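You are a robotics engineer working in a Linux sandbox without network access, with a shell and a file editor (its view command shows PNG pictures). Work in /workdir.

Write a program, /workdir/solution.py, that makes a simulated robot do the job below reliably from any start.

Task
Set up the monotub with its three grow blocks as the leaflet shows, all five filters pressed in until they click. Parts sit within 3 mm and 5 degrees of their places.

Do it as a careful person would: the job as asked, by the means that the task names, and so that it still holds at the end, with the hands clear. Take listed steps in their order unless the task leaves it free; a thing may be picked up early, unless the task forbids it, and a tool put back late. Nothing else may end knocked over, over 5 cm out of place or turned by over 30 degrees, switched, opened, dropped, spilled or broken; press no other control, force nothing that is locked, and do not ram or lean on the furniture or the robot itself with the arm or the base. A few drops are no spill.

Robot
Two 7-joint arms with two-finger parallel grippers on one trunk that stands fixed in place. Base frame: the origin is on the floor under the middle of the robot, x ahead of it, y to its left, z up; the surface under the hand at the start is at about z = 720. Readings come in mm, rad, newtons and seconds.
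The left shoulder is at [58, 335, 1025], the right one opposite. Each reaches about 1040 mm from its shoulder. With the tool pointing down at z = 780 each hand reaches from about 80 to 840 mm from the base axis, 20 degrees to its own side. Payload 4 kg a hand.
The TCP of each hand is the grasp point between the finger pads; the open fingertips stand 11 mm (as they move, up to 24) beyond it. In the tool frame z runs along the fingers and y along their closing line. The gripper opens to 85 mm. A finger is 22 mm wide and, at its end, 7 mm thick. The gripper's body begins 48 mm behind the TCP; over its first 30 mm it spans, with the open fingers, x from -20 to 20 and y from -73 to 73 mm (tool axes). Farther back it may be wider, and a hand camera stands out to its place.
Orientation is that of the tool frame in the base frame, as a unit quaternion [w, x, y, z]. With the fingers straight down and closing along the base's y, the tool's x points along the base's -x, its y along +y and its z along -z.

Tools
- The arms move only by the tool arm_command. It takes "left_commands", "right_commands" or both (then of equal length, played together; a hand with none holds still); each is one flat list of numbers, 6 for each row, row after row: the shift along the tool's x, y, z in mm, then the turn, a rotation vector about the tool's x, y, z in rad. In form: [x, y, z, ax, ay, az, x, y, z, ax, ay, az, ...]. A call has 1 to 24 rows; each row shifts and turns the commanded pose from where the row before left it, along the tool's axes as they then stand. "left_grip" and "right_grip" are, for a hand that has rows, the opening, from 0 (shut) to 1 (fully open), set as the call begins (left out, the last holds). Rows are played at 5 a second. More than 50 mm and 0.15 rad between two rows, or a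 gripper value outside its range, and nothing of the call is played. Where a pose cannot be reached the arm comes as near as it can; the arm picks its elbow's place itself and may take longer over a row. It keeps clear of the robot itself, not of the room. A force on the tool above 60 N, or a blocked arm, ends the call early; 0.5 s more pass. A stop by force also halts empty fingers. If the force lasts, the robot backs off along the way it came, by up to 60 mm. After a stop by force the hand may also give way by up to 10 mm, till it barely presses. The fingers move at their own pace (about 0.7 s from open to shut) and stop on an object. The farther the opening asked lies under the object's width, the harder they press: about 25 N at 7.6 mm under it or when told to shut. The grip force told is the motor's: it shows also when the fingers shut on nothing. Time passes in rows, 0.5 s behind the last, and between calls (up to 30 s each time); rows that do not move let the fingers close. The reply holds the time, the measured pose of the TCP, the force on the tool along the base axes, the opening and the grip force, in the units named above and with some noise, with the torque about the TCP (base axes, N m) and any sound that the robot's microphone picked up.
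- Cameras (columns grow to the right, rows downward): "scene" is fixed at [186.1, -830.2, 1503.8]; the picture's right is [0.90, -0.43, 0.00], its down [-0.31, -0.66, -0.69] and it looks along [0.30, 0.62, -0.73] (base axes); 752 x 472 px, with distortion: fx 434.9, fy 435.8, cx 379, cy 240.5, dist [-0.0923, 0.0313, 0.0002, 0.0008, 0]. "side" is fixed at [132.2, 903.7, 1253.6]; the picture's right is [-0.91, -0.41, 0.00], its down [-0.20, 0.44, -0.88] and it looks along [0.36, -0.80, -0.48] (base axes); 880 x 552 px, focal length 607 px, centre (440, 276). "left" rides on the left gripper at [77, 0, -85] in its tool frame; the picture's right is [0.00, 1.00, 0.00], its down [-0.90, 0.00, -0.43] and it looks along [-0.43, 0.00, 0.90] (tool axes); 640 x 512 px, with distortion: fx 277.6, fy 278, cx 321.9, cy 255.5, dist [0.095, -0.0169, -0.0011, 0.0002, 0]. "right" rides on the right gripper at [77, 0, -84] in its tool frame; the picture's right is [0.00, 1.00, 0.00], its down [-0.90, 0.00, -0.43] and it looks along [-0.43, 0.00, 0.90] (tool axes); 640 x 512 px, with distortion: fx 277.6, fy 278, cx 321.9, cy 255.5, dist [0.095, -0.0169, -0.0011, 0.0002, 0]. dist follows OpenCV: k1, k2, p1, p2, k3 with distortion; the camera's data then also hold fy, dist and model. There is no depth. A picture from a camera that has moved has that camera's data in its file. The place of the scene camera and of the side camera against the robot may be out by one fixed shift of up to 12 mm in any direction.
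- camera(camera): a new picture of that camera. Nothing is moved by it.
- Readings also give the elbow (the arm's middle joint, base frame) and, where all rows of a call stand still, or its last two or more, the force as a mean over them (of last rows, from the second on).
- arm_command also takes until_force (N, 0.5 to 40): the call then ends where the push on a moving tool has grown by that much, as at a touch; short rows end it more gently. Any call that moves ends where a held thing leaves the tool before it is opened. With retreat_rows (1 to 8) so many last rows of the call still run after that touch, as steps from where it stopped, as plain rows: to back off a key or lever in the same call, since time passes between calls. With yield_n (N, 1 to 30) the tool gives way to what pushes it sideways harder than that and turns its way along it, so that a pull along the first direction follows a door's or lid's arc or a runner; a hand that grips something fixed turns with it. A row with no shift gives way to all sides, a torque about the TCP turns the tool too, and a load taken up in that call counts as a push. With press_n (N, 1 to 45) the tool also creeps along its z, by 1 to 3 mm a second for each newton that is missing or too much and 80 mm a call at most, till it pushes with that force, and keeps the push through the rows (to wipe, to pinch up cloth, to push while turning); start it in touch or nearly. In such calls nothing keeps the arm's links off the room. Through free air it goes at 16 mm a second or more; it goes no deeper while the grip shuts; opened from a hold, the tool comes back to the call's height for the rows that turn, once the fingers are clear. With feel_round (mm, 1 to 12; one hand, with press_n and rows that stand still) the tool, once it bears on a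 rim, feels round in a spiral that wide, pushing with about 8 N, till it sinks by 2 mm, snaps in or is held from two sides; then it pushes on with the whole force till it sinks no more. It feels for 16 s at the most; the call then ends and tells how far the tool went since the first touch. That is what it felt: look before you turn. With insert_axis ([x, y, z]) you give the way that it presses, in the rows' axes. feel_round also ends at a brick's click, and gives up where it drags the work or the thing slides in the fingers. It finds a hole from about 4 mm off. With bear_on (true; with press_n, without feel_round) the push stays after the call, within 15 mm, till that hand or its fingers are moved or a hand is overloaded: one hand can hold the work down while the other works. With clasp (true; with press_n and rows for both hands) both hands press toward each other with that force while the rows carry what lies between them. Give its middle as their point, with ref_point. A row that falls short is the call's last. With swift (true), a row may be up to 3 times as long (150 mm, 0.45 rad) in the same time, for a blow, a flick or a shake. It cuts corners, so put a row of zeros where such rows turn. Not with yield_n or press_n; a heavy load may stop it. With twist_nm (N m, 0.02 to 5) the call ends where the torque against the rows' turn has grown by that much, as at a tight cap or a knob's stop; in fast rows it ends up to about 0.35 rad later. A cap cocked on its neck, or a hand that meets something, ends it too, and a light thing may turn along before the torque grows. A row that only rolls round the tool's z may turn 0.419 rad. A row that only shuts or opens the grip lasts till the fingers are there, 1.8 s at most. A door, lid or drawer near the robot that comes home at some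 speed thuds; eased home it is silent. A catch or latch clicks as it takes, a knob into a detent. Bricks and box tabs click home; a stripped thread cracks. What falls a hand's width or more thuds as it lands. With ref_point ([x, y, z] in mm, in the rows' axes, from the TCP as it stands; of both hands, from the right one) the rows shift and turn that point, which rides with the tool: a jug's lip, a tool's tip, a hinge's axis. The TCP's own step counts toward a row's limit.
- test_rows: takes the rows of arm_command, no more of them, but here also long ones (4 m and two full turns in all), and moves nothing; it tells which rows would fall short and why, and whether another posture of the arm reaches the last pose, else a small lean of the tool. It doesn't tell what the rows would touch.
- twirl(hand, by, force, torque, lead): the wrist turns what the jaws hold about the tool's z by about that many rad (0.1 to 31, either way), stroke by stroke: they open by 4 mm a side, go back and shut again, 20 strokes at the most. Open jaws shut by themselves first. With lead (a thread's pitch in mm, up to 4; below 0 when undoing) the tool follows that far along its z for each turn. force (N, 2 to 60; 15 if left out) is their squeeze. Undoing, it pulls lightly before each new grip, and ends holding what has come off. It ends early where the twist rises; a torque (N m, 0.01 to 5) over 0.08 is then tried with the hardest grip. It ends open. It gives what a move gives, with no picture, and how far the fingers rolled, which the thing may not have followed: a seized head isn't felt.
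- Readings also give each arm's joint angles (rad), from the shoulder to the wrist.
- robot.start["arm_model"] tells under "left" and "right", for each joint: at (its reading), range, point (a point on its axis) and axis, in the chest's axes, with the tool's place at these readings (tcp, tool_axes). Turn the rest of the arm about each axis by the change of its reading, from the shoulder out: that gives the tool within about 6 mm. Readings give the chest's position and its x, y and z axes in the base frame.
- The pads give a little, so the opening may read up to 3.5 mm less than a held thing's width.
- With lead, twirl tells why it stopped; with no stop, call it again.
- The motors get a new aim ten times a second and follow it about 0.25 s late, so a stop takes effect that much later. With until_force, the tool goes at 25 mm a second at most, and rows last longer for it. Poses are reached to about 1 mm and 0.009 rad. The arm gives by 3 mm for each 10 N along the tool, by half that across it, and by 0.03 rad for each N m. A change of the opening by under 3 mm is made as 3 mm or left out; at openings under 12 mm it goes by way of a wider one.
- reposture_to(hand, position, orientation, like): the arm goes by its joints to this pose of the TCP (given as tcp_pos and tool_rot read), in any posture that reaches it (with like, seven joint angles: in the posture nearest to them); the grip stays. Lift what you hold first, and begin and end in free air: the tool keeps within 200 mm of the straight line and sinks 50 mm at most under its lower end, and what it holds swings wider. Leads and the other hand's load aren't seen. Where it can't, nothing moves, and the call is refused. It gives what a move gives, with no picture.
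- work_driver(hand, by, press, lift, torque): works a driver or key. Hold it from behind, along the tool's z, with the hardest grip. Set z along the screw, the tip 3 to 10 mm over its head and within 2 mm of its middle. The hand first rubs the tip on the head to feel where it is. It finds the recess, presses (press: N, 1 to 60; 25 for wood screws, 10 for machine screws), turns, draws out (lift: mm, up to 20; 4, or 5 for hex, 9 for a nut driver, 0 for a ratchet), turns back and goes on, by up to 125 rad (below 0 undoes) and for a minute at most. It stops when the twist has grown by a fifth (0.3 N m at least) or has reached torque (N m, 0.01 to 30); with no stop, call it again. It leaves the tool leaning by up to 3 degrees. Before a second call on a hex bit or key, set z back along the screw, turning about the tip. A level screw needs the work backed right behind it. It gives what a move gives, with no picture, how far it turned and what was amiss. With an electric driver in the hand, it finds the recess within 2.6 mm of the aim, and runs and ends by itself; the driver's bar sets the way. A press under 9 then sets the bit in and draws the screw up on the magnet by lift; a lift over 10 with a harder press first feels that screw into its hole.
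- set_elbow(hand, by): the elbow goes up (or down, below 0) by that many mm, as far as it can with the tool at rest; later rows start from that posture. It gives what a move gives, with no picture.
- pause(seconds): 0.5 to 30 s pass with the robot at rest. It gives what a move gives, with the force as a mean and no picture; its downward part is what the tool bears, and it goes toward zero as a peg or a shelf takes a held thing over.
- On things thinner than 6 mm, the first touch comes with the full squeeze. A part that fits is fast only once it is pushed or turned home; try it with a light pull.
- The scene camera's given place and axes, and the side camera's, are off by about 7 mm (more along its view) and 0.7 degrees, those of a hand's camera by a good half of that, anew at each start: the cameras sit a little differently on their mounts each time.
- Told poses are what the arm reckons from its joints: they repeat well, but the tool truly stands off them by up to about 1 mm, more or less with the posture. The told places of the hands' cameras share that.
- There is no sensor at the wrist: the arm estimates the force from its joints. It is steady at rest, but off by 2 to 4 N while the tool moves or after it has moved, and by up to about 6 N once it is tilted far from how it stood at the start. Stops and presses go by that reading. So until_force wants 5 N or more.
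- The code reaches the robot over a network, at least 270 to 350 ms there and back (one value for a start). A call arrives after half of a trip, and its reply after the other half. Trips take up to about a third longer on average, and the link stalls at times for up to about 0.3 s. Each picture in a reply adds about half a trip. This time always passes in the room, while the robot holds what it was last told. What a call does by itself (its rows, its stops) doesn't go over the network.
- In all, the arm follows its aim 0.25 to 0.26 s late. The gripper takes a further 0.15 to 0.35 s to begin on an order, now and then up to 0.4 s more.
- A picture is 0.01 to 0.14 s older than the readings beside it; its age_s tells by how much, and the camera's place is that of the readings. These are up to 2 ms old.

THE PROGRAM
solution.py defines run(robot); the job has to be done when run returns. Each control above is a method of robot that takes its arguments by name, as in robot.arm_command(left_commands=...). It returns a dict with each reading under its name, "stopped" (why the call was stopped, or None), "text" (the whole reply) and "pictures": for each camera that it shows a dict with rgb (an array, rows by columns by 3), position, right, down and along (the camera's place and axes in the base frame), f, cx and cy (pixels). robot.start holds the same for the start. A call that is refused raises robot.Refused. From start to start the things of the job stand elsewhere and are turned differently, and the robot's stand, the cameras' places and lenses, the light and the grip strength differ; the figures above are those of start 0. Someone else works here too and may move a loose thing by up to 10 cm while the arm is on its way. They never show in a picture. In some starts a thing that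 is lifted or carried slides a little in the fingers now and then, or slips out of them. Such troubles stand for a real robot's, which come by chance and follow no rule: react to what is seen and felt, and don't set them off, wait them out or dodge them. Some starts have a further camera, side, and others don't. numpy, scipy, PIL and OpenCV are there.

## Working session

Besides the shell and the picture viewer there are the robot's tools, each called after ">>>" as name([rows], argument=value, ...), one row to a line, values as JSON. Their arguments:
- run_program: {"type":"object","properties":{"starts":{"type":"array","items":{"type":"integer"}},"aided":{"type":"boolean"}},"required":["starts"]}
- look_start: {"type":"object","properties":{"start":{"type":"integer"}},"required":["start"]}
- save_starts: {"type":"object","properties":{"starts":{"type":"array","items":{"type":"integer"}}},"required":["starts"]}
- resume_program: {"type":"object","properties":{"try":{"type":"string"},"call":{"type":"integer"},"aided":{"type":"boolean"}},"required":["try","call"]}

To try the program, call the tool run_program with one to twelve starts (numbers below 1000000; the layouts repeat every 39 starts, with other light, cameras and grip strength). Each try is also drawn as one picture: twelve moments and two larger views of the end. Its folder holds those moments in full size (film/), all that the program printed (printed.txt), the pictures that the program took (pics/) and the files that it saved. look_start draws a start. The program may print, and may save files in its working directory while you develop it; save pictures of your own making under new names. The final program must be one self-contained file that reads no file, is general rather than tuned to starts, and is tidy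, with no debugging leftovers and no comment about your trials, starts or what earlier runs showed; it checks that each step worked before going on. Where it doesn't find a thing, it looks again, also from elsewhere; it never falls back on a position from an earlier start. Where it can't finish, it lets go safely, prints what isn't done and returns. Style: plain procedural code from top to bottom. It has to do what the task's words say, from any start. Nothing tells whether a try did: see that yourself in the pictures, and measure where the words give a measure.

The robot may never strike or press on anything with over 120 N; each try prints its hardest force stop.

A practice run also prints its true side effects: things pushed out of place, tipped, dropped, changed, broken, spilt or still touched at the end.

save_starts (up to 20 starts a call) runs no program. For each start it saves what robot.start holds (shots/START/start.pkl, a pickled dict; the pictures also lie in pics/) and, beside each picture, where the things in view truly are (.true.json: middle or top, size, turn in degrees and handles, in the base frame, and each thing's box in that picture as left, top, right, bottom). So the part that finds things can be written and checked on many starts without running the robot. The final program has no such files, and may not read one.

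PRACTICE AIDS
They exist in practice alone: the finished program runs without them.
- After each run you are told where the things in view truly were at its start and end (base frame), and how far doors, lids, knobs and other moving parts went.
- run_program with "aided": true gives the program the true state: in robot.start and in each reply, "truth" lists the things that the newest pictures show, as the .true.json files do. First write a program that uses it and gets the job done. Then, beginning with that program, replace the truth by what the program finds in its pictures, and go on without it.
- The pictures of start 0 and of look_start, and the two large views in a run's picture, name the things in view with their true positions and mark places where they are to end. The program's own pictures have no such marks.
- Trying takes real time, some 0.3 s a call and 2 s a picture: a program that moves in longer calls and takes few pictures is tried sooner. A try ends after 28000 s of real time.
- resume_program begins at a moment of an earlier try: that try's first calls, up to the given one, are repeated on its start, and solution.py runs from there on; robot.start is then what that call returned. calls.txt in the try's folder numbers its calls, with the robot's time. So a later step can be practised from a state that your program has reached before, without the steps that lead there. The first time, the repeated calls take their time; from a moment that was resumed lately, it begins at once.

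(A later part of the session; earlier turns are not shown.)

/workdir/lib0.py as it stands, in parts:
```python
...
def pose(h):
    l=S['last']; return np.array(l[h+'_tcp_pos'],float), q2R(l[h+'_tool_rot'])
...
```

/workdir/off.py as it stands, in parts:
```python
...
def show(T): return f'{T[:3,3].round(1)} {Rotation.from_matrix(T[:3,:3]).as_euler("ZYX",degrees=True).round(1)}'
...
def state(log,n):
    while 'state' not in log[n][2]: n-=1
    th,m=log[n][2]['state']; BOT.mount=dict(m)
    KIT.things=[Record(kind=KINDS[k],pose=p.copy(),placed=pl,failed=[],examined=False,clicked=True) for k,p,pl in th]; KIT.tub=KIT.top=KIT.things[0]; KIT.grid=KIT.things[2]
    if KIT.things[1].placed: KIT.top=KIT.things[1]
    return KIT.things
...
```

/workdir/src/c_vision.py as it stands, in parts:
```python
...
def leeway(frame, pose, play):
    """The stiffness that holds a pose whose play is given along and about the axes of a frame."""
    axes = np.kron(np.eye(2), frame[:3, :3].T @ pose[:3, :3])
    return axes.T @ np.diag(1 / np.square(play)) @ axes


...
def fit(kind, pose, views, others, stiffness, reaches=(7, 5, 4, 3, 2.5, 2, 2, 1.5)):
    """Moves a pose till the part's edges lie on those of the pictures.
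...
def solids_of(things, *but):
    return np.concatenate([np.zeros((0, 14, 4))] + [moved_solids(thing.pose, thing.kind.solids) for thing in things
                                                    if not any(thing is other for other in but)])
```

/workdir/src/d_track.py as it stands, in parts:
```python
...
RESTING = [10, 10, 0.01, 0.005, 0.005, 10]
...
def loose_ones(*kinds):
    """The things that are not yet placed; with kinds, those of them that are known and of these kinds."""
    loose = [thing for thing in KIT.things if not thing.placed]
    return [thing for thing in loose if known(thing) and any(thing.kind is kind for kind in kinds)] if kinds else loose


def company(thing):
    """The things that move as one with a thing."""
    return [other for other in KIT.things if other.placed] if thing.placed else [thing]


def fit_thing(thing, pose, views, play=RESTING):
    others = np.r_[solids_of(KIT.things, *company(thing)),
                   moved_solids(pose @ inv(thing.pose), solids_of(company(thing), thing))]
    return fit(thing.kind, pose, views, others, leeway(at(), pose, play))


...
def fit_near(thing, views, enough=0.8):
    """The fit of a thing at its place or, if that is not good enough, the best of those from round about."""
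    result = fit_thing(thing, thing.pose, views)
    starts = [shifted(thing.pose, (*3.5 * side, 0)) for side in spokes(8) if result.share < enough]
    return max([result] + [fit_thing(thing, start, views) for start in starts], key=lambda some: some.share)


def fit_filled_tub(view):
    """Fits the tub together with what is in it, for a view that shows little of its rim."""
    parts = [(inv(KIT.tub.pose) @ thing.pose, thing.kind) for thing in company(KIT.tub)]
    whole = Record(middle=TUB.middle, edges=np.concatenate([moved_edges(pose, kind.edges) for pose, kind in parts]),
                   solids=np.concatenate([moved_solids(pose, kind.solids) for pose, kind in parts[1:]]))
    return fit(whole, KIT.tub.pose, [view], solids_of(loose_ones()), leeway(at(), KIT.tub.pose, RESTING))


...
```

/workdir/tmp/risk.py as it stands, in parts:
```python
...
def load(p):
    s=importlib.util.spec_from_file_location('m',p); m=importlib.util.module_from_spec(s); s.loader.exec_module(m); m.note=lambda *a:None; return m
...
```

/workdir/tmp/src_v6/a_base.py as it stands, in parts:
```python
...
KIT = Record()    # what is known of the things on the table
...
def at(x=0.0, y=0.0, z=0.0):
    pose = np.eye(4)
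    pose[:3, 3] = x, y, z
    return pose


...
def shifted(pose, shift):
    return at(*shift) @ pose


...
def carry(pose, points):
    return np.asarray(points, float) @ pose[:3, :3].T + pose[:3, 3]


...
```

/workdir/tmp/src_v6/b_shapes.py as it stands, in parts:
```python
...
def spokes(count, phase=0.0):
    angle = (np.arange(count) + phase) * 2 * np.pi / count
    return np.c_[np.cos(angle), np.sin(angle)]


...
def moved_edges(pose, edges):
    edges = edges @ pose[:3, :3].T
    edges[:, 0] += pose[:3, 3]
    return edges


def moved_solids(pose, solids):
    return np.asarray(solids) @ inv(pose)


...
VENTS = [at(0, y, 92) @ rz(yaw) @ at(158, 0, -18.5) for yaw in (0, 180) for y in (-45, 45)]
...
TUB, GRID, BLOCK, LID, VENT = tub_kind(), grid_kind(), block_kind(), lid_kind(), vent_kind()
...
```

```bash
cd /workdir && cat tmp/surv0.txt | tail -n +55; grep -n "" runs/029_start219/log.txt | sed -n '/^[0-9]*:22[0-9] /,/^[0-9]*:26[0-9] /p' | cut -c1-170 | head -30; python3 - <<'E'
import pickle
log=pickle.load(open('/workdir/runs/029_start219/log.pkl','rb'))
print(log[231][0],log[231][2]['truth'][:2])
E
```

```text
028_start202 tours 1 cpu 35 big 0.93 0.94 0.75 blocks 0.92 0.92 0.90 small 0.73 worst 0.9 rot 0.3 0.4
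126:221 t481 locate vent filter (-0.0 0.1 -0.0 | 0.0 -0.0 -0.2) 0.81 53
127:222 t484 width 36.7
128:224 t486 in hand vent filter (-0.7 -0.3 0.7 | -0.5 0.3 0.1) 0.84 53
129:226 t490 locate tub (-0.1 0.0 -0.0 | 0.0 -0.0 0.5) 0.53 199
130:226 t490 in hand vent filter (0.2 -0.0 -0.2 | -0.4 0.3 -0.3) 0.86 53
131:226 t490 put vent filter [178.  -1.  -1.] 6.0
132:228 t498 locate tub (1.2 -1.6 -0.0 | -0.0 -0.0 -0.1) 0.69 226
133:231 t504 locate tub (-1.6 -4.0 0.0 | -0.0 0.0 -0.1) 0.43 197
134:231 t504 search tub None
135:231 t504 in hand vent filter (-0.1 -0.0 0.1 | -0.2 0.2 -0.1) 0.84 53
136:235 t515 stopped stopped in row 9 (left hand): the force on the tool changed by as much as was asked; the c {'left': ('(392.6 87.3 827.2 | -178.8 0.8 -2.3)', array([-
137:235 t515 again (8.7 0.7 0.5 | -0.1 -0.1 -0.1) [-0.7  0.8 -1.6]
138:236 t518 stopped stopped in row 7 (left hand): the force on the tool changed by as much as was asked; the c {'left': ('(393.1 87.5 826.6 | -178.8 0.9 -2.5)', array([-
139:236 t518 entered (8.2 0.5 -0.1 | -0.1 -0.2 -0.3) [-1.7  1.4 -0.8]
140:258 t545 pressed 22  [array([-34.2,   2.7,  -0.2]), array([31.9, -4.1, -2.8])]
141:274 t574 locate tub (0.5 0.2 0.0 | -0.0 0.0 -0.5) 0.46 206
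142:274 t574 search tub None
143:277 t579 locate tub (0.4 5.9 -0.0 | 0.0 -0.0 0.1) 0.63 238
144:277 t579 in hand vent filter (-4.3 0.1 0.4 | 0.5 5.2 0.7) 0.82 53
145:277 t579 SETBACK the vent filter cannot be put in its place as it is held
146:277 t579 aside (460.0 -120.0 720.0 | 0.0 0.0 90.0) [90. -6. -1.] 13.3
147:279 t588 in hand vent filter (-0.2 0.1 0.3 | 0.5 0.1 -0.0) 0.86 53
148:293 t616 locate tub (0.2 -1.2 -0.0 | 0.0 0.0 -0.1) 0.76 826
149:293 t616 locate lid (-0.4 -0.1 -0.0 | 0.0 -0.0 -0.1) 0.94 609
150:293 t616 locate vent filter (-0.1 0.5 -0.0 | -0.0 0.0 0.2) 0.92 140
151:293 t616 locate mist nozzle (0.1 0.7 0.0 | -0.0 0.0 0.6) 0.95 84
152:293 t616 locate humidity gauge (0.0 0.2 -0.0 | -0.0 0.0 0.4) 0.92 266
153:293 t616 locate fan (-0.0 -0.1 -0.0 | -0.0 0.0 0.1) 0.87 176
154:293 t616 locate fan filter (0.0 -0.2 -0.0 | 0.0 -0.0 1.5) 0.76 136
155:293 t616 sightings [(0.69, array([ 464., -122.,  772.])), (0.63, array([ 466., -124.,  804.])), (0.51, array([ 468., -128.,  838.])), (0.41, array([ 462., -120.,  738
camera [{'name': 'monotub', 'centre': [571.0, 44.0, 785.0], 'size': [290.0, 200.0, 130.0], 'yaw': 178.0, 'tilt': 0, 'foot_top_z': [720.0, 850.0]}, {'name': 'drain grid', 'centre': [572.0, 43.0, 744.0], 'size': [276.0, 186.0, 40.0], 'yaw': -2.0, 'tilt': 0, 'foot_top_z': [724.0, 764.0]}]
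```

```bash
cd /workdir && cat > tmp/ventfit.py <<'E'
import sys,re; sys.path.insert(0,'/workdir')
import off
from off import *
off.note=lambda *a:None
def one(d):
    L=[l for l in open(d+'/log.txt')]
    calls=[]
    last=None
    for l in L:
        if ' in hand vent' in l: last=int(l.split()[0])
        if ' entered ' in l and last: calls.append((last,l.split('entered')[1].split(')')[0])); last=None
    if not calls: return []
    views,log=load(d,{c for c,_ in calls}); out=[]
    for v,(c,ent) in zip(views,calls):
        state(log,c); tub=KIT.tub; p0=tub.pose.copy()
        for t in KIT.things: t.doubtful=False
        held=min([t for t in KIT.things if t.kind is VENT and not t.placed],key=lambda t:norm(t.pose[:3,3]-v.tool[:3,3]))
        vent=min(VENTS,key=lambda w:norm((p0@w)[:3,3]-v.tool[:3,3]))
        a=fit_thing(tub,p0,[v]); b=fit_near(tub,[v]); f=fit_filled_tub(v)
        # where the filter was after the press
        n=c
        while n<len(log)-1 and 'snap' not in str(log[n][2].get('heard','')) and n<c+30: n+=1
        real=np.array(log[n][2][v.hand+'_tcp_pos']) if n<c+30 else None
        after=state(log,c+1); held2=min([t for t in KIT.things if t.kind is VENT and not t.placed],key=lambda t:norm(t.pose[:3,3]-v.tool[:3,3]))
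        off_=(inv(v.tool)@held2.pose)[:3,3]
        T=[t for t in (v.truth or []) if t['name']=='monotub']
        def side(p):
            if real is None: return np.nan
            q=log[n][2][v.hand+'_tool_rot']; R=Rotation.from_quat(np.roll(q,-1)).as_matrix()
            return (inv(p@vent)@np.r_[real+R@off_,1])[1]
        out.append((d[5:],c,side(p0),side(a.pose),side(b.pose),side(f.pose),a.share,b.share,f.share,a.count,f.count,ent))
    return out
if __name__=='__main__':
    from multiprocessing import Pool
    cv2.setNumThreads(1)
    ds=[d for p in sys.argv[1:] for d in sorted(glob.glob(p)) if os.path.exists(d+'/log.pkl')]
    with Pool(2) as p: R=[r for o in p.imap(one,ds) for r in o]
    pickle.dump(R,open('tmp/ventfit.pkl','wb'))
    A=np.array([r[2:9] for r in R]); print(len(A)); print('rms',np.sqrt(np.nanmean(A[:,:4]**2,axis=0)),'max',np.nanmax(abs(A[:,:4]),axis=0),'share',A[:,4:].mean(0),A[:,4:].min(0))
    for r in R:
        if not np.abs(r[2:6]).max()<1.8: print(r[0],r[1],np.round(r[2:9],2),r[9:])
E
export OPENBLAS_NUM_THREADS=1; time python3 tmp/ventfit.py 'runs/027*' 'runs/028*' 'runs/029*'; tail -n +55 tmp/surv0.txt
```

```text
129
rms [2.77 2.61 2.58 2.6 ] max [12.39 11.99 11.99 12.07] share [0.72 0.73 0.64] [0.41 0.43 0.42]
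027_start101 188 [-2.74 -2.34 -2.34 -2.4   0.79  0.79  0.72] (246, 497, ' (1.3 0.6 -0.1 | 0.0 0.0 -0.1')
027_start101 228 [-2.48 -1.94 -1.94 -1.96  0.75  0.75  0.69] (186, 501, ' (1.2 0.1 -0.1 | 0.1 -0.1 -0.1')
027_start103 139 [-1.98 -3.18 -3.21 -3.26  0.71  0.72  0.59] (192, 434, ' (1.5 -0.3 0.6 | -0.1 -0.3 -0.3')
027_start103 181 [-0.46 -1.86 -1.86 -1.84  0.68  0.68  0.65] (195, 518, ' (1.3 -0.7 -0.4 | -0.1 -0.1 -0.0')
027_start103 266 [1.47 2.43 2.43 2.4  0.62 0.62 0.6 ] (191, 353, ' (1.9 -0.0 -0.0 | 0.3 0.1 0.0')
027_start105 350 [-2.07 -1.2  -1.2  -1.29  0.78  0.78  0.67] (299, 592, ' (1.4 -0.2 -0.4 | -0.3 0.4 -0.0')
027_start109 221 [-3.39 -2.76 -0.1  -2.79  0.64  0.64  0.68] (206, 299, ' (-0.8 0.2 -0.2 | 0.2 0.3 0.1')
027_start109 321 [2.03 1.53 1.53 1.53 0.77 0.77 0.68] (206, 299, ' (1.4 0.3 -0.0 | 0.1 0.3 -0.3')
027_start81 153 [-10.48  -9.8   -9.83  -9.9    0.62   0.63   0.57] (213, 391, ' (1.2 -0.1 -0.1 | -0.0 0.3 -0.2')
027_start81 198 [1.2  2.04 2.04 2.13 0.82 0.82 0.71] (181, 489, ' (1.7 0.3 -0.3 | 0.2 -0.3 -0.2')
027_start83 205 [-2.4  -1.79 -1.79 -1.83  0.75  0.75  0.59] (179, 411, ' (1.6 -0.3 -0.6 | 0.1 -0.2 -0.1')
027_start83 245 [-2.8  -1.72 -1.71 -1.7   0.77  0.78  0.68] (148, 441, ' (1.7 -0.4 -0.2 | 0.1 -0.4 0.0')
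027_start83 331 [1.84 1.23 1.23 1.18 0.72 0.72 0.76] (204, 369, ' (1.8 0.0 -0.3 | 0.5 0.1 -0.1')
027_start86 135 [1.59 2.45 2.45 2.37 0.89 0.89 0.67] (161, 376, ' (0.7 -0.1 -0.4 | 0.0 0.0 0.1')
027_start86 180 [1.59 1.93 1.93 1.94 0.91 0.91 0.72] (119, 411, ' (0.9 -0.2 -0.0 | -0.1 0.0 0.1')
027_start86 270 [-1.29 -1.92  0.69 -1.96  0.58  0.61  0.6 ] (188, 347, ' (1.5 1.0 -0.2 | 0.1 0.1 -0.0')
027_start87 143 [ nan  nan  nan  nan 0.7  0.71 0.6 ] (286, 532, ' (6.9 -0.7 0.4 | -0.0 -0.4 0.2')
027_start87 195 [-1.95 -0.13 -0.14 -0.18  0.69  0.69  0.59] (304, 550, ' (1.2 0.1 -0.5 | -0.2 0.2 0.3')
027_start87 241 [1.84 0.32 0.32 0.35 0.85 0.85 0.69] (242, 529, ' (1.2 -0.4 -0.1 | 0.1 -0.1 -0.0')
028_start196 144 [3.32 0.4  0.4  0.43 0.91 0.91 0.75] (187, 346, ' (1.6 -0.2 -0.1 | 0.2 -0.2 0.1')
028_start197 142 [-11.49 -10.97 -10.98 -11.04   0.71   0.72   0.62] (210, 373, ' (1.3 1.0 0.2 | 0.2 -0.1 -0.1')
028_start197 185 [2.79 3.03 3.03 3.08 0.74 0.81 0.67] (143, 431, ' (1.6 0.7 -0.1 | 0.4 0.0 -0.2')
028_start197 273 [-2.09 -1.62 -1.62 -1.39  0.75  0.75  0.61] (188, 354, ' (1.7 -0.2 -0.1 | -0.0 0.2 0.3')
028_start207 201 [-1.92 -0.8  -0.8  -0.88  0.84  0.84  0.69] (259, 505, ' (7.3 -0.7 1.1 | -0.1 -0.2 0.4')
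028_start207 248 [2.75 1.54 1.54 1.57 0.83 0.83 0.72] (326, 615, ' (3.1 0.8 -0.4 | 0.4 -0.4 -0.1')
028_start208 143 [-11.92 -10.73 -10.7  -10.83   0.59   0.62   0.52] (193, 347, ' (1.2 -0.2 -0.1 | 0.2 -0.1 0.1')
028_start208 192 [3.61 4.02 4.02 4.11 0.67 0.67 0.57] (175, 487, ' (0.7 0.8 -0.1 | 0.1 0.0 0.1')
028_start208 241 [1.87 1.21 1.21 1.37 0.72 0.72 0.69] (207, 307, ' (2.3 0.1 -0.6 | -0.2 -0.1 -0.0')
028_start209 135 [1.86 2.12 2.12 2.07 0.92 0.92 0.71] (158, 395, ' (2.0 -0.5 -0.2 | -0.0 0.1 -0.2')
028_start209 180 [3.51 1.64 1.64 1.67 0.79 0.8  0.69] (184, 493, ' (1.2 -0.3 0.1 | 0.0 -0.0 0.1')
029_start212 145 [-3.18 -2.54 -0.31 -0.64  0.61  0.68  0.64] (203, 293, ' (1.8 0.1 -0.1 | 0.1 -0.5 0.4')
029_start213 193 [-2.24 -0.28 -0.28 -0.31  0.81  0.81  0.72] (299, 540, ' (0.9 -0.2 0.3 | 0.2 0.1 -0.2')
029_start214 159 [12.39 11.99 11.99 12.07  0.75  0.75  0.6 ] (194, 352, ' (1.6 -0.0 0.2 | -0.1 -0.3 0.1')
029_start214 261 [-2.2  -2.44 -2.44 -2.45  0.71  0.71  0.63] (191, 312, ' (1.3 0.0 0.1 | -0.1 0.1 0.1')
029_start215 139 [2.36 2.55 2.55 2.51 0.91 0.91 0.68] (169, 393, ' (2.3 -0.2 0.3 | 0.2 0.0 0.0')
029_start215 181 [4.54 4.52 4.52 4.51 0.83 0.83 0.62] (108, 385, ' (1.7 0.4 -0.3 | 0.1 0.1 -0.5')
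029_start215 270 [-1.28 -1.97 -1.98 -2.04  0.73  0.83  0.59] (174, 395, ' (1.9 -0.5 -0.2 | 0.1 -0.3 -0.1')
029_start216 213 [4.11 2.62 0.29 0.57 0.51 0.58 0.57] (203, 297, ' (2.0 -0.3 0.2 | -0.1 -0.4 -0.2')
029_start216 261 [-2.76 -2.87 -2.87 -2.84  0.66  0.66  0.61] (201, 293, ' (1.4 -0.4 0.3 | -0.2 -0.2 -0.2')
029_start218 145 [-1.93 -2.32 -2.33 -2.29  0.68  0.69  0.63] (198, 450, ' (1.4 -0.3 0.2 | -0.0 -0.1 0.1')
029_start218 187 [-2.26 -1.59 -1.58 -1.9   0.63  0.66  0.6 ] (167, 483, ' (2.1 0.5 0.5 | -0.2 0.0 0.1')
029_start219 137 [-8.87 -9.38 -9.38 -9.33  0.69  0.7   0.58] (287, 496, ' (2.0 1.9 0.6 | 0.4 0.0 -0.3')
029_start219 184 [ 8.21 10.27 10.26 10.1   0.76  0.77  0.65] (203, 479, ' (2.4 -0.7 0.6 | 0.3 0.2 0.2')
029_start219 231 [ nan  nan  nan  nan 0.41 0.43 0.52] (206, 302, ' (8.2 0.5 -0.1 | -0.1 -0.2 -0.3')
029_start219 318 [ 0.97  0.97 -1.89  0.7   0.52  0.57  0.42] (177, 279, ' (6.7 -2.5 -0.4 | -0.2 -0.9 0.3')
028_start202 tours 1 cpu 35 big 0.93 0.94 0.75 blocks 0.92 0.92 0.90 small 0.73 worst 0.9 rot 0.3 0.4
028_start205 tours 1 cpu 36 big 0.83 0.94 0.71 blocks 0.92 0.90 0.90 small 0.68 worst 1.9 rot 0.4 0.6
028_start206 tours 1 cpu 38 big 0.77 0.86 0.81 blocks 0.90 0.86 0.92 small 0.50 worst 1.3 rot 0.4 0.3
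real	0m52.320s
user	0m46.586s
sys	0m2.665s
```

```bash
cd /workdir && awk '$1>=150 && $1<=185' runs/027_start81/log.txt | cut -c1-200; python3 tmp/calls.py 027_start81 153 180 0 | cut -c1-200; sed -n '/^def nudge(/,/^def [a-z_]*(.*/p' src/a_base.py
```

```text
150 t337 locate tub (-0.8 0.6 -0.0 | 0.0 -0.0 0.0) 0.68 214
153 t344 locate tub (0.9 -0.7 -0.0 | 0.0 -0.0 0.0) 0.63 213
153 t344 in hand vent filter (-0.0 -0.1 0.0 | -0.4 0.0 -0.1) 0.82 70
157 t354 entered (1.2 -0.1 -0.1 | -0.0 0.3 -0.2) [-0.2  0.4 -1.8]
167 t366 pressed 10 snap [array([16.6,  3.6, -3.6]), array([-18.9,  -7.7,   7.9])]
182 t392 locate tub (1.4 0.9 0.0 | -0.0 -0.0 -0.1) 0.63 143
182 t392 SITS vent filter (0.3 0.4 0.0 | 0.3 -0.2 -0.6) 0.93 70
182 t392 take vent filter left [257.   0.  -0.] 10.4 52
184 t400 locate vent filter (-0.4 -0.8 0.0 | -0.0 -0.0 0.1) 0.86 87
154 l 4 t 346.0 [756.0, 23.1, 882.6] [ 0.12  1.09 -0.06  0.87 -0.8   1.06 -0.12] [431.1, 290.8, 1220.1] [0.6, -0.4, -2.3] 36.6 | 
155 l 16 t 350.0 [745.5, 18.3, 824.6] [ 0.12  1.15 -0.07  0.94 -0.85  0.98 -0.02] [440.9, 289.1, 1199.0] [1.1, 0.4, -1.6] 36.6 | 
156 l 2 t 351.2 [745.5, 18.4, 823.0] [ 0.12  1.15 -0.07  0.94 -0.85  0.98 -0.02] [441.0, 289.0, 1198.0] [0.5, 0.8, -1.6] 36.6 | 
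157 l 12 t 354.4 [731.5, 11.4, 823.1] [ 0.13  1.12 -0.08  1.01 -0.86  0.94  0.01] [436.0, 287.0, 1208.9] [-0.2, 0.4, -1.8] 36.6 | 
158 l 2 t 355.6 [731.4, 11.5, 822.9] [ 0.13  1.12 -0.08  1.01 -0.87  0.94  0.02] [436.0, 288.0, 1209.1] [1.3, 0.7, -0.4] 36.6 | 
158 r 2 t 355.6 [442.9, -129.8, 857.7] [-0.02  0.67 -0.77  1.81  0.58  0.91  0.99] [315.9, -343.0, 1359.2] [-3.5, -0.7, 3.0] 3.0 | 
159 l 2 t 356.8 [731.2, 11.7, 822.8] [ 0.13  1.12 -0.08  1.02 -0.87  0.93  0.02] [435.9, 287.9, 1210.1] [3.2, 0.7, -1.4] 36.6 | 
159 r 2 t 356.8 [443.0, -129.8, 857.7] [-0.02  0.67 -0.77  1.81  0.58  0.91  0.99] [315.8, -343.1, 1358.0] [-5.1, -1.6, 3.5] 3.0 | 
160 l 2 t 358.0 [731.0, 11.8, 822.9] [ 0.13  1.11 -0.08  1.02 -0.87  0.93  0.02] [434.8, 288.0, 1211.1] [4.6, 1.1, -1.7] 36.6 | 
160 r 2 t 358.0 [443.1, -129.8, 857.7] [-0.02  0.67 -0.77  1.8   0.57  0.92  0.99] [317.0, -343.1, 1358.0] [-6.6, -2.4, 3.7] 3.0 | 
161 l 2 t 359.2 [730.6, 12.0, 823.2] [ 0.13  1.11 -0.08  1.03 -0.87  0.92  0.01] [433.9, 286.1, 1213.2] [8.9, 0.4, -1.8] 36.6 | 
161 r 2 t 359.2 [443.1, -129.7, 857.7] [-0.02  0.67 -0.77  1.8   0.57  0.92  0.99] [317.0, -343.1, 1358.0] [-8.2, -3.3, 4.3] 3.0 | 
162 l 2 t 360.4 [730.5, 12.1, 823.3] [ 0.13  1.11 -0.08  1.04 -0.87  0.91  0.02] [433.0, 285.9, 1214.1] [10.0, 1.1, -0.8] 36.6 | 
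162 r 2 t 360.4 [443.2, -129.7, 857.7] [-0.02  0.67 -0.77  1.8   0.57  0.92  0.99] [317.9, -343.0, 1356.9] [-10.7, -3.1, 4.6] 3.0 | 
163 l 2 t 361.6 [730.5, 12.3, 823.3] [ 0.13  1.1  -0.08  1.04 -0.87  0.91  0.02] [432.9, 287.0, 1214.1] [11.0, 1.4, -1.2] 36.6 | 
163 r 2 t 361.6 [443.4, -129.7, 857.7] [-0.02  0.67 -0.77  1.8   0.57  0.93  0.99] [317.9, -343.0, 1356.9] [-12.2, -4.3, 5.2] 3.0 | 
164 l 2 t 362.8 [730.6, 12.9, 823.4] [ 0.13  1.1  -0.08  1.04 -0.87  0.91  0.02] [432.9, 287.0, 1215.0] [11.9, 2.0, -1.4] 36.6 | 
164 r 2 t 362.8 [443.7, -129.6, 857.9] [-0.02  0.67 -0.77  1.79  0.57  0.93  1.  ] [318.9, -341.9, 1356.1] [-13.7, -5.9, 6.6] 3.3 | 
165 l 2 t 364.0 [730.5, 13.7, 823.6] [ 0.13  1.1  -0.08  1.05 -0.87  0.9   0.02] [432.0, 287.1, 1216.9] [14.6, 2.5, -2.9] 36.6 | 
165 r 2 t 364.0 [444.1, -129.3, 857.8] [-0.02  0.68 -0.77  1.79  0.57  0.93  1.  ] [320.1, -341.9, 1356.0] [-15.1, -7.1, 7.3] 3.3 | 
166 l 2 t 365.1 [730.4, 14.0, 823.7] [ 0.13  1.1  -0.08  1.06 -0.87  0.89  0.02] [432.1, 287.0, 1217.9] [16.0, 3.3, -3.2] 36.6 | 
166 r 2 t 365.1 [444.2, -129.4, 857.5] [-0.02  0.68 -0.77  1.79  0.57  0.94  1.  ] [319.9, -341.7, 1355.1] [-17.0, -8.0, 7.4] 3.3 | 
167 l 2 t 366.3 [730.0, 14.7, 823.2] [ 0.13  1.1  -0.08  1.06 -0.87  0.89  0.02] [432.1, 287.9, 1217.9] [16.6, 3.6, -3.6] 36.6 | 
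167 r 2 t 366.3 [445.0, -129.1, 857.8] [-0.02  0.68 -0.77  1.78  0.57  0.94  1.  ] [321.1, -341.9, 1355.1] [-18.9, -7.7, 7.9] 3.3 | 
168 l 2 t 367.5 [730.1, 14.8, 823.1] [ 0.13  1.1  -0.08  1.05 -0.87  0.9   0.02] [432.1, 288.1, 1216.9] [11.5, 3.1, -3.0] 36.6 | 
168 r 2 t 367.5 [444.9, -129.1, 857.8] [-0.02  0.68 -0.77  1.79  0.57  0.93  1.  ] [320.0, -342.2, 1356.1] [-13.3, -5.2, 6.1] 3.3 | 
169 l 2 t 368.7 [730.3, 14.6, 823.0] [ 0.13  1.1  -0.08  1.04 -0.87  0.91  0.01] [433.0, 288.1, 1215.0] [5.1, 4.1, -0.7] 36.6 | 
169 r 2 t 368.7 [444.8, -129.1, 857.8] [-0.02  0.67 -0.77  1.8   0.58  0.92  1.  ] [318.2, -342.9, 1357.1] [-7.5, -3.2, 4.2] 3.3 | 
170 l 2 t 369.9 [730.5, 14.3, 823.0] [ 0.13  1.1  -0.08  1.04 -0.87  0.91  0.01] [432.9, 287.0, 1214.0] [4.0, 3.7, -0.5] 36.6 | 
170 r 2 t 369.9 [444.8, -129.1, 857.8] [-0.02  0.67 -0.77  1.8   0.58  0.92  1.  ] [318.2, -342.9, 1357.1] [-6.0, -2.1, 3.4] 3.3 | 
171 l 2 t 371.1 [730.7, 13.9, 823.2] [ 0.13  1.11 -0.08  1.03 -0.87  0.92  0.01] [434.0, 287.0, 1213.9] [3.3, 3.4, -0.2] 36.6 | 
171 r 2 t 371.1 [444.7, -129.1, 857.8] [-0.02  0.67 -0.77  1.8   0.58  0.92  0.99] [316.8, -343.0, 1358.1] [-4.6, -0.9, 2.6] 3.3 | 
172 l 2 t 372.3 [731.0, 13.4, 823.2] [ 0.13  1.11 -0.08  1.03 -0.86  0.92  0.01] [433.9, 286.9, 1212.9] [3.0, 2.8, -0.2] 36.6 | 
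172 r 2 t 372.3 [444.6, -129.1, 857.8] [-0.02  0.67 -0.77  1.8   0.58  0.91  0.99] [316.8, -343.0, 1358.1] [-2.2, -1.3, 2.6] 3.3 | 
173 l 2 t 373.5 [731.1, 12.4, 823.4] [ 0.13  1.11 -0.08  1.02 -0.86  0.93  0.  ] [434.1, 286.0, 1211.9] [1.3, 1.9, 0.2] 36.6 | 
173 r 2 t 373.5 [444.4, -129.1, 857.5] [-0.02  0.67 -0.77  1.81  0.58  0.91  0.99] [316.0, -343.0, 1357.9] [-0.7, 0.5, 2.0] 3.0 | 
174 l 3 t 376.1 [731.0, 12.4, 823.4] [ 0.13  1.11 -0.08  1.02 -0.86  0.93  0.  ] [434.1, 286.0, 1211.9] [-0.3, -0.3, -2.4] 50.0 | 
175 l 3 t 377.5 [741.1, 15.6, 821.7] [ 0.13  1.14 -0.07  0.95 -0.85  0.97 -0.02] [439.9, 286.9, 1200.0] [-0.1, -0.8, -1.3] 50.0 | 
176 l 5 t 379.3 [766.3, 27.5, 853.3] [ 0.11  1.16 -0.04  0.81 -0.82  1.08 -0.1 ] [444.0, 290.9, 1193.1] [-1.3, -0.2, -1.9] 50.0 | 
177 r 3 t 381.3 [444.4, -129.1, 857.6] [-0.02  0.67 -0.77  1.81  0.58  0.91  0.99] [316.0, -343.1, 1359.0] [0.2, 0.5, 1.8] 20.7 | 
178 r 5 t 383.1 [444.1, -129.4, 902.6] [-0.06  0.6  -0.82  1.75  0.51  1.02  1.05] [292.0, -351.0, 1374.9] [0.3, -0.8, -1.5] 20.7 | 
179 r 2 t 384.3 [444.1, -129.3, 902.4] [-0.06  0.6  -0.82  1.75  0.51  1.02  1.05] [293.0, -351.2, 1375.0] [0.2, -0.8, -1.5] 20.7 | 
180 r 18 t 389.9 [380.5, -499.5, 1020.9] [-0.73  0.17 -0.29  1.76  0.05  1.21  0.43] [109.1, -382.0, 1439.0] [0.6, -0.4, 0.9] 85.1 | 
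def nudge(shifts):
    """Shifts the aim of each hand named in shifts, also where it bears on something."""
    send({hand: [[*(shift @ BOT.tool[hand][:3, :3]), 0, 0, 0]] for hand, shift in shifts.items()}, 1)


def set_grip(hand, opening):
```

```bash
cd /workdir && python3 - <<'E'
import sys; sys.path.insert(0,'/workdir')
from off import *
d='runs/027_start81'
views,log=load(d,{153}); v=views[0]
for n in (153,154,157,158,167,174,182):
    state(log,n); held=min([t for t in KIT.things if t.kind is VENT and not t.placed],key=lambda t:norm(t.pose[:3,3]-v.tool[:3,3]))
    print(n,show(KIT.tub.pose),show(inv(KIT.tub.pose)@held.pose),log[n][2].get('heard'),log[n][2]['left_tcp_pos'],log[n][2]['left_tool_rot'])
print(v.hand,show(v.tool))
E
```

```text
Traceback (most recent call last):
  File "<stdin>", line 7, in <module>
KeyError: 'left_tcp_pos'
```

```bash
cd /workdir && python3 - <<'E'
import sys; sys.path.insert(0,'/workdir')
from off import *
d='runs/027_start81'
views,log=load(d,{153}); v=views[0]
for n in (153,154,157,158,167,174,182):
    state(log,n); held=min([t for t in KIT.things if t.kind is VENT and not t.placed],key=lambda t:norm(t.pose[:3,3]-v.tool[:3,3]))
    print(n,show(KIT.tub.pose),show(inv(KIT.tub.pose)@held.pose),log[n][2].get('heard'),log[n][2].get('left_tcp_pos'),log[n][2].get('left_tool_rot'))
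print(v.hand,show(v.tool))
E
```

```text
153 [555.  -29.9 720. ] [24.4 -0.  -0. ] [168.9 -59.1 183. ] [  0.3   0.7 -45.3] None None None
154 [556.1 -30.1 720. ] [24.4 -0.  -0. ] [167.8 -58.6 183.2] [  0.4   0.8 -45.6] None [756.0, 23.1, 882.6] [0.379, 0.912, 0.159, 0.002]
157 [556.1 -30.1 720. ] [24.4 -0.  -0. ] [175.  -57.8  78.9] [  0.1   0.2 -45.1] None [731.5, 11.4, 823.1] [0.38, 0.912, 0.156, -0.003]
158 [556.1 -30.1 720. ] [24.4 -0.  -0. ] [159.2 -58.2  78.9] [ -0.4   0.  -45. ] None [731.4, 11.5, 822.9] [0.381, 0.911, 0.157, -0.002]
167 [556.1 -30.1 720. ] [24.4 -0.  -0. ] [159.2 -58.2  78.9] [ -0.4   0.  -45. ] snap [730.0, 14.7, 823.2] [0.375, 0.912, 0.165, 0.007]
174 [556.1 -30.1 720. ] [24.4 -0.  -0. ] [158.  -58.1  78.9] [  0.   0. -45.] None [731.0, 12.4, 823.4] [0.376, 0.912, 0.163, -0.001]
182 [556.1 -30.1 720. ] [24.4 -0.  -0. ] [158.  -58.1  78.9] [  0.   0. -45.] None None None
left [739.3  15.  926.9] [ 17.2   7.9 135.1]
```

```bash
cd /workdir && python3 - <<'E'
s=open('tmp/ventfit.py').read()
s=s.replace("off_=(inv(v.tool)@held2.pose)[:3,3]","off_=carry(inv(v.tool)@held2.pose,VENT.middle)")
s=s.replace("        real=np.array","        n0=n\n        while n<len(log)-1 and log[n+1][2].get(v.hand+'_grip_width',99)<40: n+=1\n        real=np.array").replace("if n<c+30 else None","if n0<c+30 else None")
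s=s.replace("return (inv(p@vent)@np.r_[real+R@off_,1])[1]","return (inv(p@vent)@np.r_[real+R@off_,1])[1]-VENT.middle[1]")
s=s.replace("<1.8","<2.2")
open('tmp/ventfit.py','w').write(s)
E
export OPENBLAS_NUM_THREADS=1; time python3 tmp/ventfit.py 'runs/026*' 'runs/027*' 'runs/028*' 'runs/029*'; tail -n +58 tmp/surv0.txt; grep -n "VENT = " -A8 src/b_shapes.py
```

```text
129
rms [1.48 1.11 1.02 1.08] max [4.5  4.48 4.48 4.46] share [0.72 0.73 0.64] [0.41 0.43 0.42]
027_start101 188 [-2.33 -1.93 -1.93 -1.98  0.79  0.79  0.72] (246, 497, ' (1.3 0.6 -0.1 | 0.0 0.0 -0.1')
027_start101 228 [-2.34 -1.8  -1.8  -1.82  0.75  0.75  0.69] (186, 501, ' (1.2 0.1 -0.1 | 0.1 -0.1 -0.1')
027_start105 350 [-2.24 -1.38 -1.38 -1.46  0.78  0.78  0.67] (299, 592, ' (1.4 -0.2 -0.4 | -0.3 0.4 -0.0')
027_start109 221 [-3.51 -2.88 -0.22 -2.91  0.64  0.64  0.68] (206, 299, ' (-0.8 0.2 -0.2 | 0.2 0.3 0.1')
027_start83 205 [-2.5  -1.89 -1.9  -1.93  0.75  0.75  0.59] (179, 411, ' (1.6 -0.3 -0.6 | 0.1 -0.2 -0.1')
027_start83 245 [-2.77 -1.7  -1.68 -1.67  0.77  0.78  0.68] (148, 441, ' (1.7 -0.4 -0.2 | 0.1 -0.4 0.0')
027_start87 143 [ nan  nan  nan  nan 0.7  0.71 0.6 ] (286, 532, ' (6.9 -0.7 0.4 | -0.0 -0.4 0.2')
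028_start196 144 [3.21 0.28 0.28 0.32 0.91 0.91 0.75] (187, 346, ' (1.6 -0.2 -0.1 | 0.2 -0.2 0.1')
028_start197 273 [-2.24 -1.76 -1.76 -1.54  0.75  0.75  0.61] (188, 354, ' (1.7 -0.2 -0.1 | -0.0 0.2 0.3')
028_start208 192 [3.08 3.48 3.48 3.58 0.67 0.67 0.57] (175, 487, ' (0.7 0.8 -0.1 | 0.1 0.0 0.1')
028_start209 180 [3.61 1.73 1.74 1.76 0.79 0.8  0.69] (184, 493, ' (1.2 -0.3 0.1 | 0.0 -0.0 0.1')
029_start212 145 [-3.37 -2.74 -0.51 -0.84  0.61  0.68  0.64] (203, 293, ' (1.8 0.1 -0.1 | 0.1 -0.5 0.4')
029_start213 193 [-2.67 -0.71 -0.71 -0.74  0.81  0.81  0.72] (299, 540, ' (0.9 -0.2 0.3 | 0.2 0.1 -0.2')
029_start215 181 [4.5  4.48 4.48 4.46 0.83 0.83 0.62] (108, 385, ' (1.7 0.4 -0.3 | 0.1 0.1 -0.5')
029_start216 213 [4.13 2.64 0.31 0.59 0.51 0.58 0.57] (203, 297, ' (2.0 -0.3 0.2 | -0.1 -0.4 -0.2')
029_start216 261 [-2.76 -2.87 -2.87 -2.84  0.66  0.66  0.61] (201, 293, ' (1.4 -0.4 0.3 | -0.2 -0.2 -0.2')
029_start218 187 [-2.36 -1.69 -1.67 -2.    0.63  0.66  0.6 ] (167, 483, ' (2.1 0.5 0.5 | -0.2 0.0 0.1')
029_start219 184 [-2.59 -0.53 -0.54 -0.7   0.76  0.77  0.65] (203, 479, ' (2.4 -0.7 0.6 | 0.3 0.2 0.2')
029_start219 231 [ nan  nan  nan  nan 0.41 0.43 0.52] (206, 302, ' (8.2 0.5 -0.1 | -0.1 -0.2 -0.3')
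029_start207 tours 1 cpu 39 big 0.78 0.94 0.73 blocks 0.93 0.85 0.89 small 0.76 worst 2.9 rot 0.2 0.2
028_start208 tours 1 cpu 40 big 0.84 0.92 0.65 blocks 0.91 0.81 0.90 small 0.59 worst 3.2 rot 0.5 0.5
028_start209 tours 1 cpu 38 big 0.91 0.93 0.78 blocks 0.93 0.94 0.92 small 0.84 worst 1.6 rot 0.5 0.4
268:TUB, GRID, BLOCK, LID, VENT = tub_kind(), grid_kind(), block_kind(), lid_kind(), vent_kind()
269-NOZZLE, GAUGE, FAN, CAP = nozzle_kind(), gauge_kind(), fan_kind(), cap_kind()
270-PARTS = [TUB, LID, GRID] + [BLOCK] * 3 + [VENT] * 4 + [NOZZLE, GAUGE, FAN, CAP]
271-
272-
real	0m53.749s
user	0m48.604s
sys	0m2.560s
```

```bash
cd /workdir && python3 - <<'E'
s=open('tmp/ventfit.py').read()
s=s.replace("f=fit_filled_tub(v)","f=filled_near(v)")
s=s.replace("def one(d):","""def filled_near(view):
    parts = [(inv(KIT.tub.pose) @ thing.pose, thing.kind) for thing in company(KIT.tub)]
    whole = Record(middle=TUB.middle, edges=np.concatenate([moved_edges(pose, kind.edges) for pose, kind in parts]),
                   solids=np.concatenate([moved_solids(pose, kind.solids) for pose, kind in parts[1:]]))
    starts=[KIT.tub.pose]+[shifted(KIT.tub.pose, (*3.5 * side, 0)) for side in spokes(8)]
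    return max([fit(whole, s, [view], solids_of(loose_ones()), leeway(at(), s, RESTING)) for s in starts],key=lambda r:r.share)
def one(d):""")
s=s.replace("out.append((d[5:],c,","print(d,c,show(inv(p0)@a.pose),show(inv(p0)@b.pose),show(inv(p0)@f.pose)) if real is None else 0\n        out.append((d[5:],c,")
open('tmp/ventfit.py','w').write(s)
E
export OPENBLAS_NUM_THREADS=1; time python3 tmp/ventfit.py 'runs/026*' 'runs/027*' 'runs/028*' 'runs/029*'
```

```text
runs/027_start87 143 [-0.8 -0.5 -0. ] [-0.3  0.  -0. ] [-0.8 -0.5 -0. ] [-0.3  0.  -0. ] [-0.8 -0.6 -0. ] [-0.3  0.  -0. ]
129
rms [1.48 1.11 1.02 1.12] max [4.5  4.48 4.48 4.47] share [0.72 0.73 0.65] [0.41 0.43 0.43]
027_start101 188 [-2.33 -1.93 -1.93 -1.98  0.79  0.79  0.72] (246, 497, ' (1.3 0.6 -0.1 | 0.0 0.0 -0.1')
027_start101 228 [-2.34 -1.8  -1.8  -1.82  0.75  0.75  0.69] (186, 501, ' (1.2 0.1 -0.1 | 0.1 -0.1 -0.1')
027_start105 350 [-2.24 -1.38 -1.38 -1.45  0.78  0.78  0.68] (299, 592, ' (1.4 -0.2 -0.4 | -0.3 0.4 -0.0')
027_start109 221 [-3.51 -2.88 -0.22 -2.93  0.64  0.64  0.76] (206, 299, ' (-0.8 0.2 -0.2 | 0.2 0.3 0.1')
027_start83 205 [-2.5  -1.89 -1.9  -1.94  0.75  0.75  0.59] (179, 416, ' (1.6 -0.3 -0.6 | 0.1 -0.2 -0.1')
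027_start83 245 [-2.77 -1.7  -1.68 -1.68  0.77  0.78  0.68] (148, 441, ' (1.7 -0.4 -0.2 | 0.1 -0.4 0.0')
027_start87 143 [ nan  nan  nan  nan 0.7  0.71 0.6 ] (286, 531, ' (6.9 -0.7 0.4 | -0.0 -0.4 0.2')
028_start196 144 [3.21 0.28 0.28 0.32 0.91 0.91 0.75] (187, 346, ' (1.6 -0.2 -0.1 | 0.2 -0.2 0.1')
028_start197 273 [-2.24 -1.76 -1.76 -1.54  0.75  0.75  0.61] (188, 354, ' (1.7 -0.2 -0.1 | -0.0 0.2 0.3')
028_start208 192 [3.08 3.48 3.48 3.57 0.67 0.67 0.57] (175, 486, ' (0.7 0.8 -0.1 | 0.1 0.0 0.1')
028_start209 180 [3.61 1.73 1.74 1.76 0.79 0.8  0.69] (184, 492, ' (1.2 -0.3 0.1 | 0.0 -0.0 0.1')
029_start212 145 [-3.37 -2.74 -0.51 -0.67  0.61  0.68  0.66] (203, 293, ' (1.8 0.1 -0.1 | 0.1 -0.5 0.4')
029_start213 193 [-2.67 -0.71 -0.71 -0.74  0.81  0.81  0.72] (299, 541, ' (0.9 -0.2 0.3 | 0.2 0.1 -0.2')
029_start215 181 [4.5  4.48 4.48 4.47 0.83 0.83 0.65] (108, 383, ' (1.7 0.4 -0.3 | 0.1 0.1 -0.5')
029_start216 213 [4.13 2.64 0.31 0.38 0.51 0.58 0.61] (203, 297, ' (2.0 -0.3 0.2 | -0.1 -0.4 -0.2')
029_start216 261 [-2.76 -2.87 -2.87 -2.85  0.66  0.66  0.61] (201, 293, ' (1.4 -0.4 0.3 | -0.2 -0.2 -0.2')
029_start218 187 [-2.36 -1.69 -1.67 -2.    0.63  0.66  0.6 ] (167, 483, ' (2.1 0.5 0.5 | -0.2 0.0 0.1')
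029_start219 184 [-2.59 -0.53 -0.54 -0.68  0.76  0.77  0.66] (203, 478, ' (2.4 -0.7 0.6 | 0.3 0.2 0.2')
029_start219 231 [ nan  nan  nan  nan 0.41 0.43 0.52] (206, 302, ' (8.2 0.5 -0.1 | -0.1 -0.2 -0.3')
029_start219 318 [ 0.91  0.91 -1.96  3.27  0.52  0.57  0.43] (177, 282, ' (6.7 -2.5 -0.4 | -0.2 -0.9 0.3')
real	2m9.118s
user	1m51.896s
sys	0m10.479s
```

```bash
cd /workdir && grep -h " felt " runs/*/log.txt | cut -c1-400 | head; grep -c "" /dev/null; for d in runs/02[1-9]*; do grep -H -A1 " entered " $d/log.txt; done | grep -v '^--' | sed 's/\[.*//' | paste - - | awk '{g=$4; gsub(/\(/,"",g); if (g+0>4) print}' | cut -c1-220
```

```text
237 t473 felt (0.8 -0.3 0.3 | 0.1 -0.7 -0.0) [-1.1  1.5  0.2] t: 473.3
244 t501 felt (-3.7 -0.4 0.0 | -0.2 -0.1 -0.6) [-0.6  2.8  0.9] t: 501.1
268 t652 felt (-1.0 1.2 0.6 | -0.0 -1.3 -0.0) [ 2.4 -1.3 -2. ] t: 652.5
309 t653 felt (-0.5 0.4 -0.1 | 0.2 -1.0 -0.4) [-0.2  3.3  0.6] t: 653.0
277 t620 felt (-4.0 4.9 -0.4 | 2.7 -1.2 -0.4) [-8.6 -6.5  3.6] t: 620.0
295 t660 felt (-0.9 0.2 -0.2 | -0.4 -0.2 -0.1) [-1.4 -2.  -0.8] t: 659.8
143 t328 felt (-1.5 -0.5 -0.2 | 0.2 -1.5 -0.1) [ 1.9 -1.  -0.2] t: 327.8
272 t597 felt (-7.5 6.8 3.6 | 2.2 -2.3 0.7) [-1.  -0.2 -4.1] t: 597.4
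270 t601 felt (-1.1 5.0 0.4 | 3.5 -1.9 0.3) [-8.3  1.3 -3.8] t: 600.8
149 t339 felt (0.1 0.3 2.5 | -0.5 0.5 0.2) [1.3 1.5 0.5] t: 339.4
0
runs/021_start20/log.txt:269 t583 entered (6.8 -0.8 -0.3 | -0.2 -0.3 0.0) 	runs/021_start20/log.txt-270 t601 felt (-1.1 5.0 0.4 | 3.5 -1.9 0.3) 
runs/021_start28/log.txt:148 t336 entered (7.4 0.2 2.2 | 0.3 -0.5 0.2) 	runs/021_start28/log.txt-149 t339 stopped stopped in row 4 (left hand): it sank and bears again, or is held from two sides; the comm {'left': ('(683
runs/021_start28/log.txt:199 t428 entered (6.9 -0.1 1.5 | -0.2 -0.4 0.2) 	runs/021_start28/log.txt-200 t432 stopped stopped in row 4 (left hand): it sank and bears again, or is held from two sides; the comm {'left': ('(6
runs/023_start19/log.txt:318 t693 entered (6.1 -0.1 -0.7 | -0.1 -0.4 0.2) 	runs/023_start19/log.txt-319 t697 stopped stopped in row 4 (left hand): it sank and bears again, or is held from two sides; the comm {'left': ('(
runs/023_start32/log.txt:287 t610 entered (7.8 -0.7 -0.5 | -0.0 -0.4 0.1) 	runs/023_start32/log.txt-288 t613 stopped stopped in row 4 (left hand): it sank and bears again, or is held from two sides; the comm {'left': ('(
runs/023_start35/log.txt:198 t442 entered (7.2 -0.3 -0.6 | -0.2 0.0 0.1) 	runs/023_start35/log.txt-199 t460 felt (-4.2 4.0 -0.1 | 4.1 -0.9 0.0) 
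runs/023_start37/log.txt:148 t356 entered (5.2 -0.5 -0.9 | -0.0 0.0 0.2) 	runs/023_start37/log.txt-149 t374 felt (-4.5 0.2 -0.5 | 2.9 -1.1 -0.3) 
runs/023_start38/log.txt:369 t825 entered (6.2 -0.2 -0.1 | 0.2 -0.1 -0.0) 	runs/023_start38/log.txt-370 t843 felt (-2.5 3.2 3.3 | 2.7 -1.0 0.1) 
runs/024_start0/log.txt:263 t601 entered (7.1 -0.2 1.2 | 0.1 -0.3 0.3) 	runs/024_start0/log.txt-276 t617 pressed 13 snap 
runs/024_start19/log.txt:296 t609 entered (5.0 -0.6 -0.4 | 0.2 -0.5 0.4) 	runs/024_start19/log.txt-308 t624 pressed 12 snap 
runs/027_start101/log.txt:274 t634 entered (8.0 -0.2 0.7 | -0.3 0.1 0.1) 	runs/027_start101/log.txt-287 t650 pressed 13 snap 
runs/027_start87/log.txt:148 t335 entered (6.9 -0.7 0.4 | -0.0 -0.4 0.2) 	runs/027_start87/log.txt-170 t361 pressed 22  
runs/028_start199/log.txt:284 t643 entered (7.0 0.6 1.1 | 0.1 -0.2 -0.3) 	runs/028_start199/log.txt-295 t657 pressed 11 snap 
runs/028_start206/log.txt:204 t432 entered (5.5 -1.6 1.3 | -0.0 -0.4 0.4) 	runs/028_start206/log.txt-215 t445 pressed 11 snap 
runs/028_start207/log.txt:206 t478 entered (7.3 -0.7 1.1 | -0.1 -0.2 0.4) 	runs/028_start207/log.txt-217 t490 pressed 11 snap 
runs/029_start219/log.txt:236 t518 entered (8.2 0.5 -0.1 | -0.1 -0.2 -0.3) 	runs/029_start219/log.txt-258 t545 pressed 22  
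runs/029_start219/log.txt:323 t698 entered (6.7 -2.5 -0.4 | -0.2 -0.9 0.3) 	runs/029_start219/log.txt-332 t710 pressed 9 snap 
```

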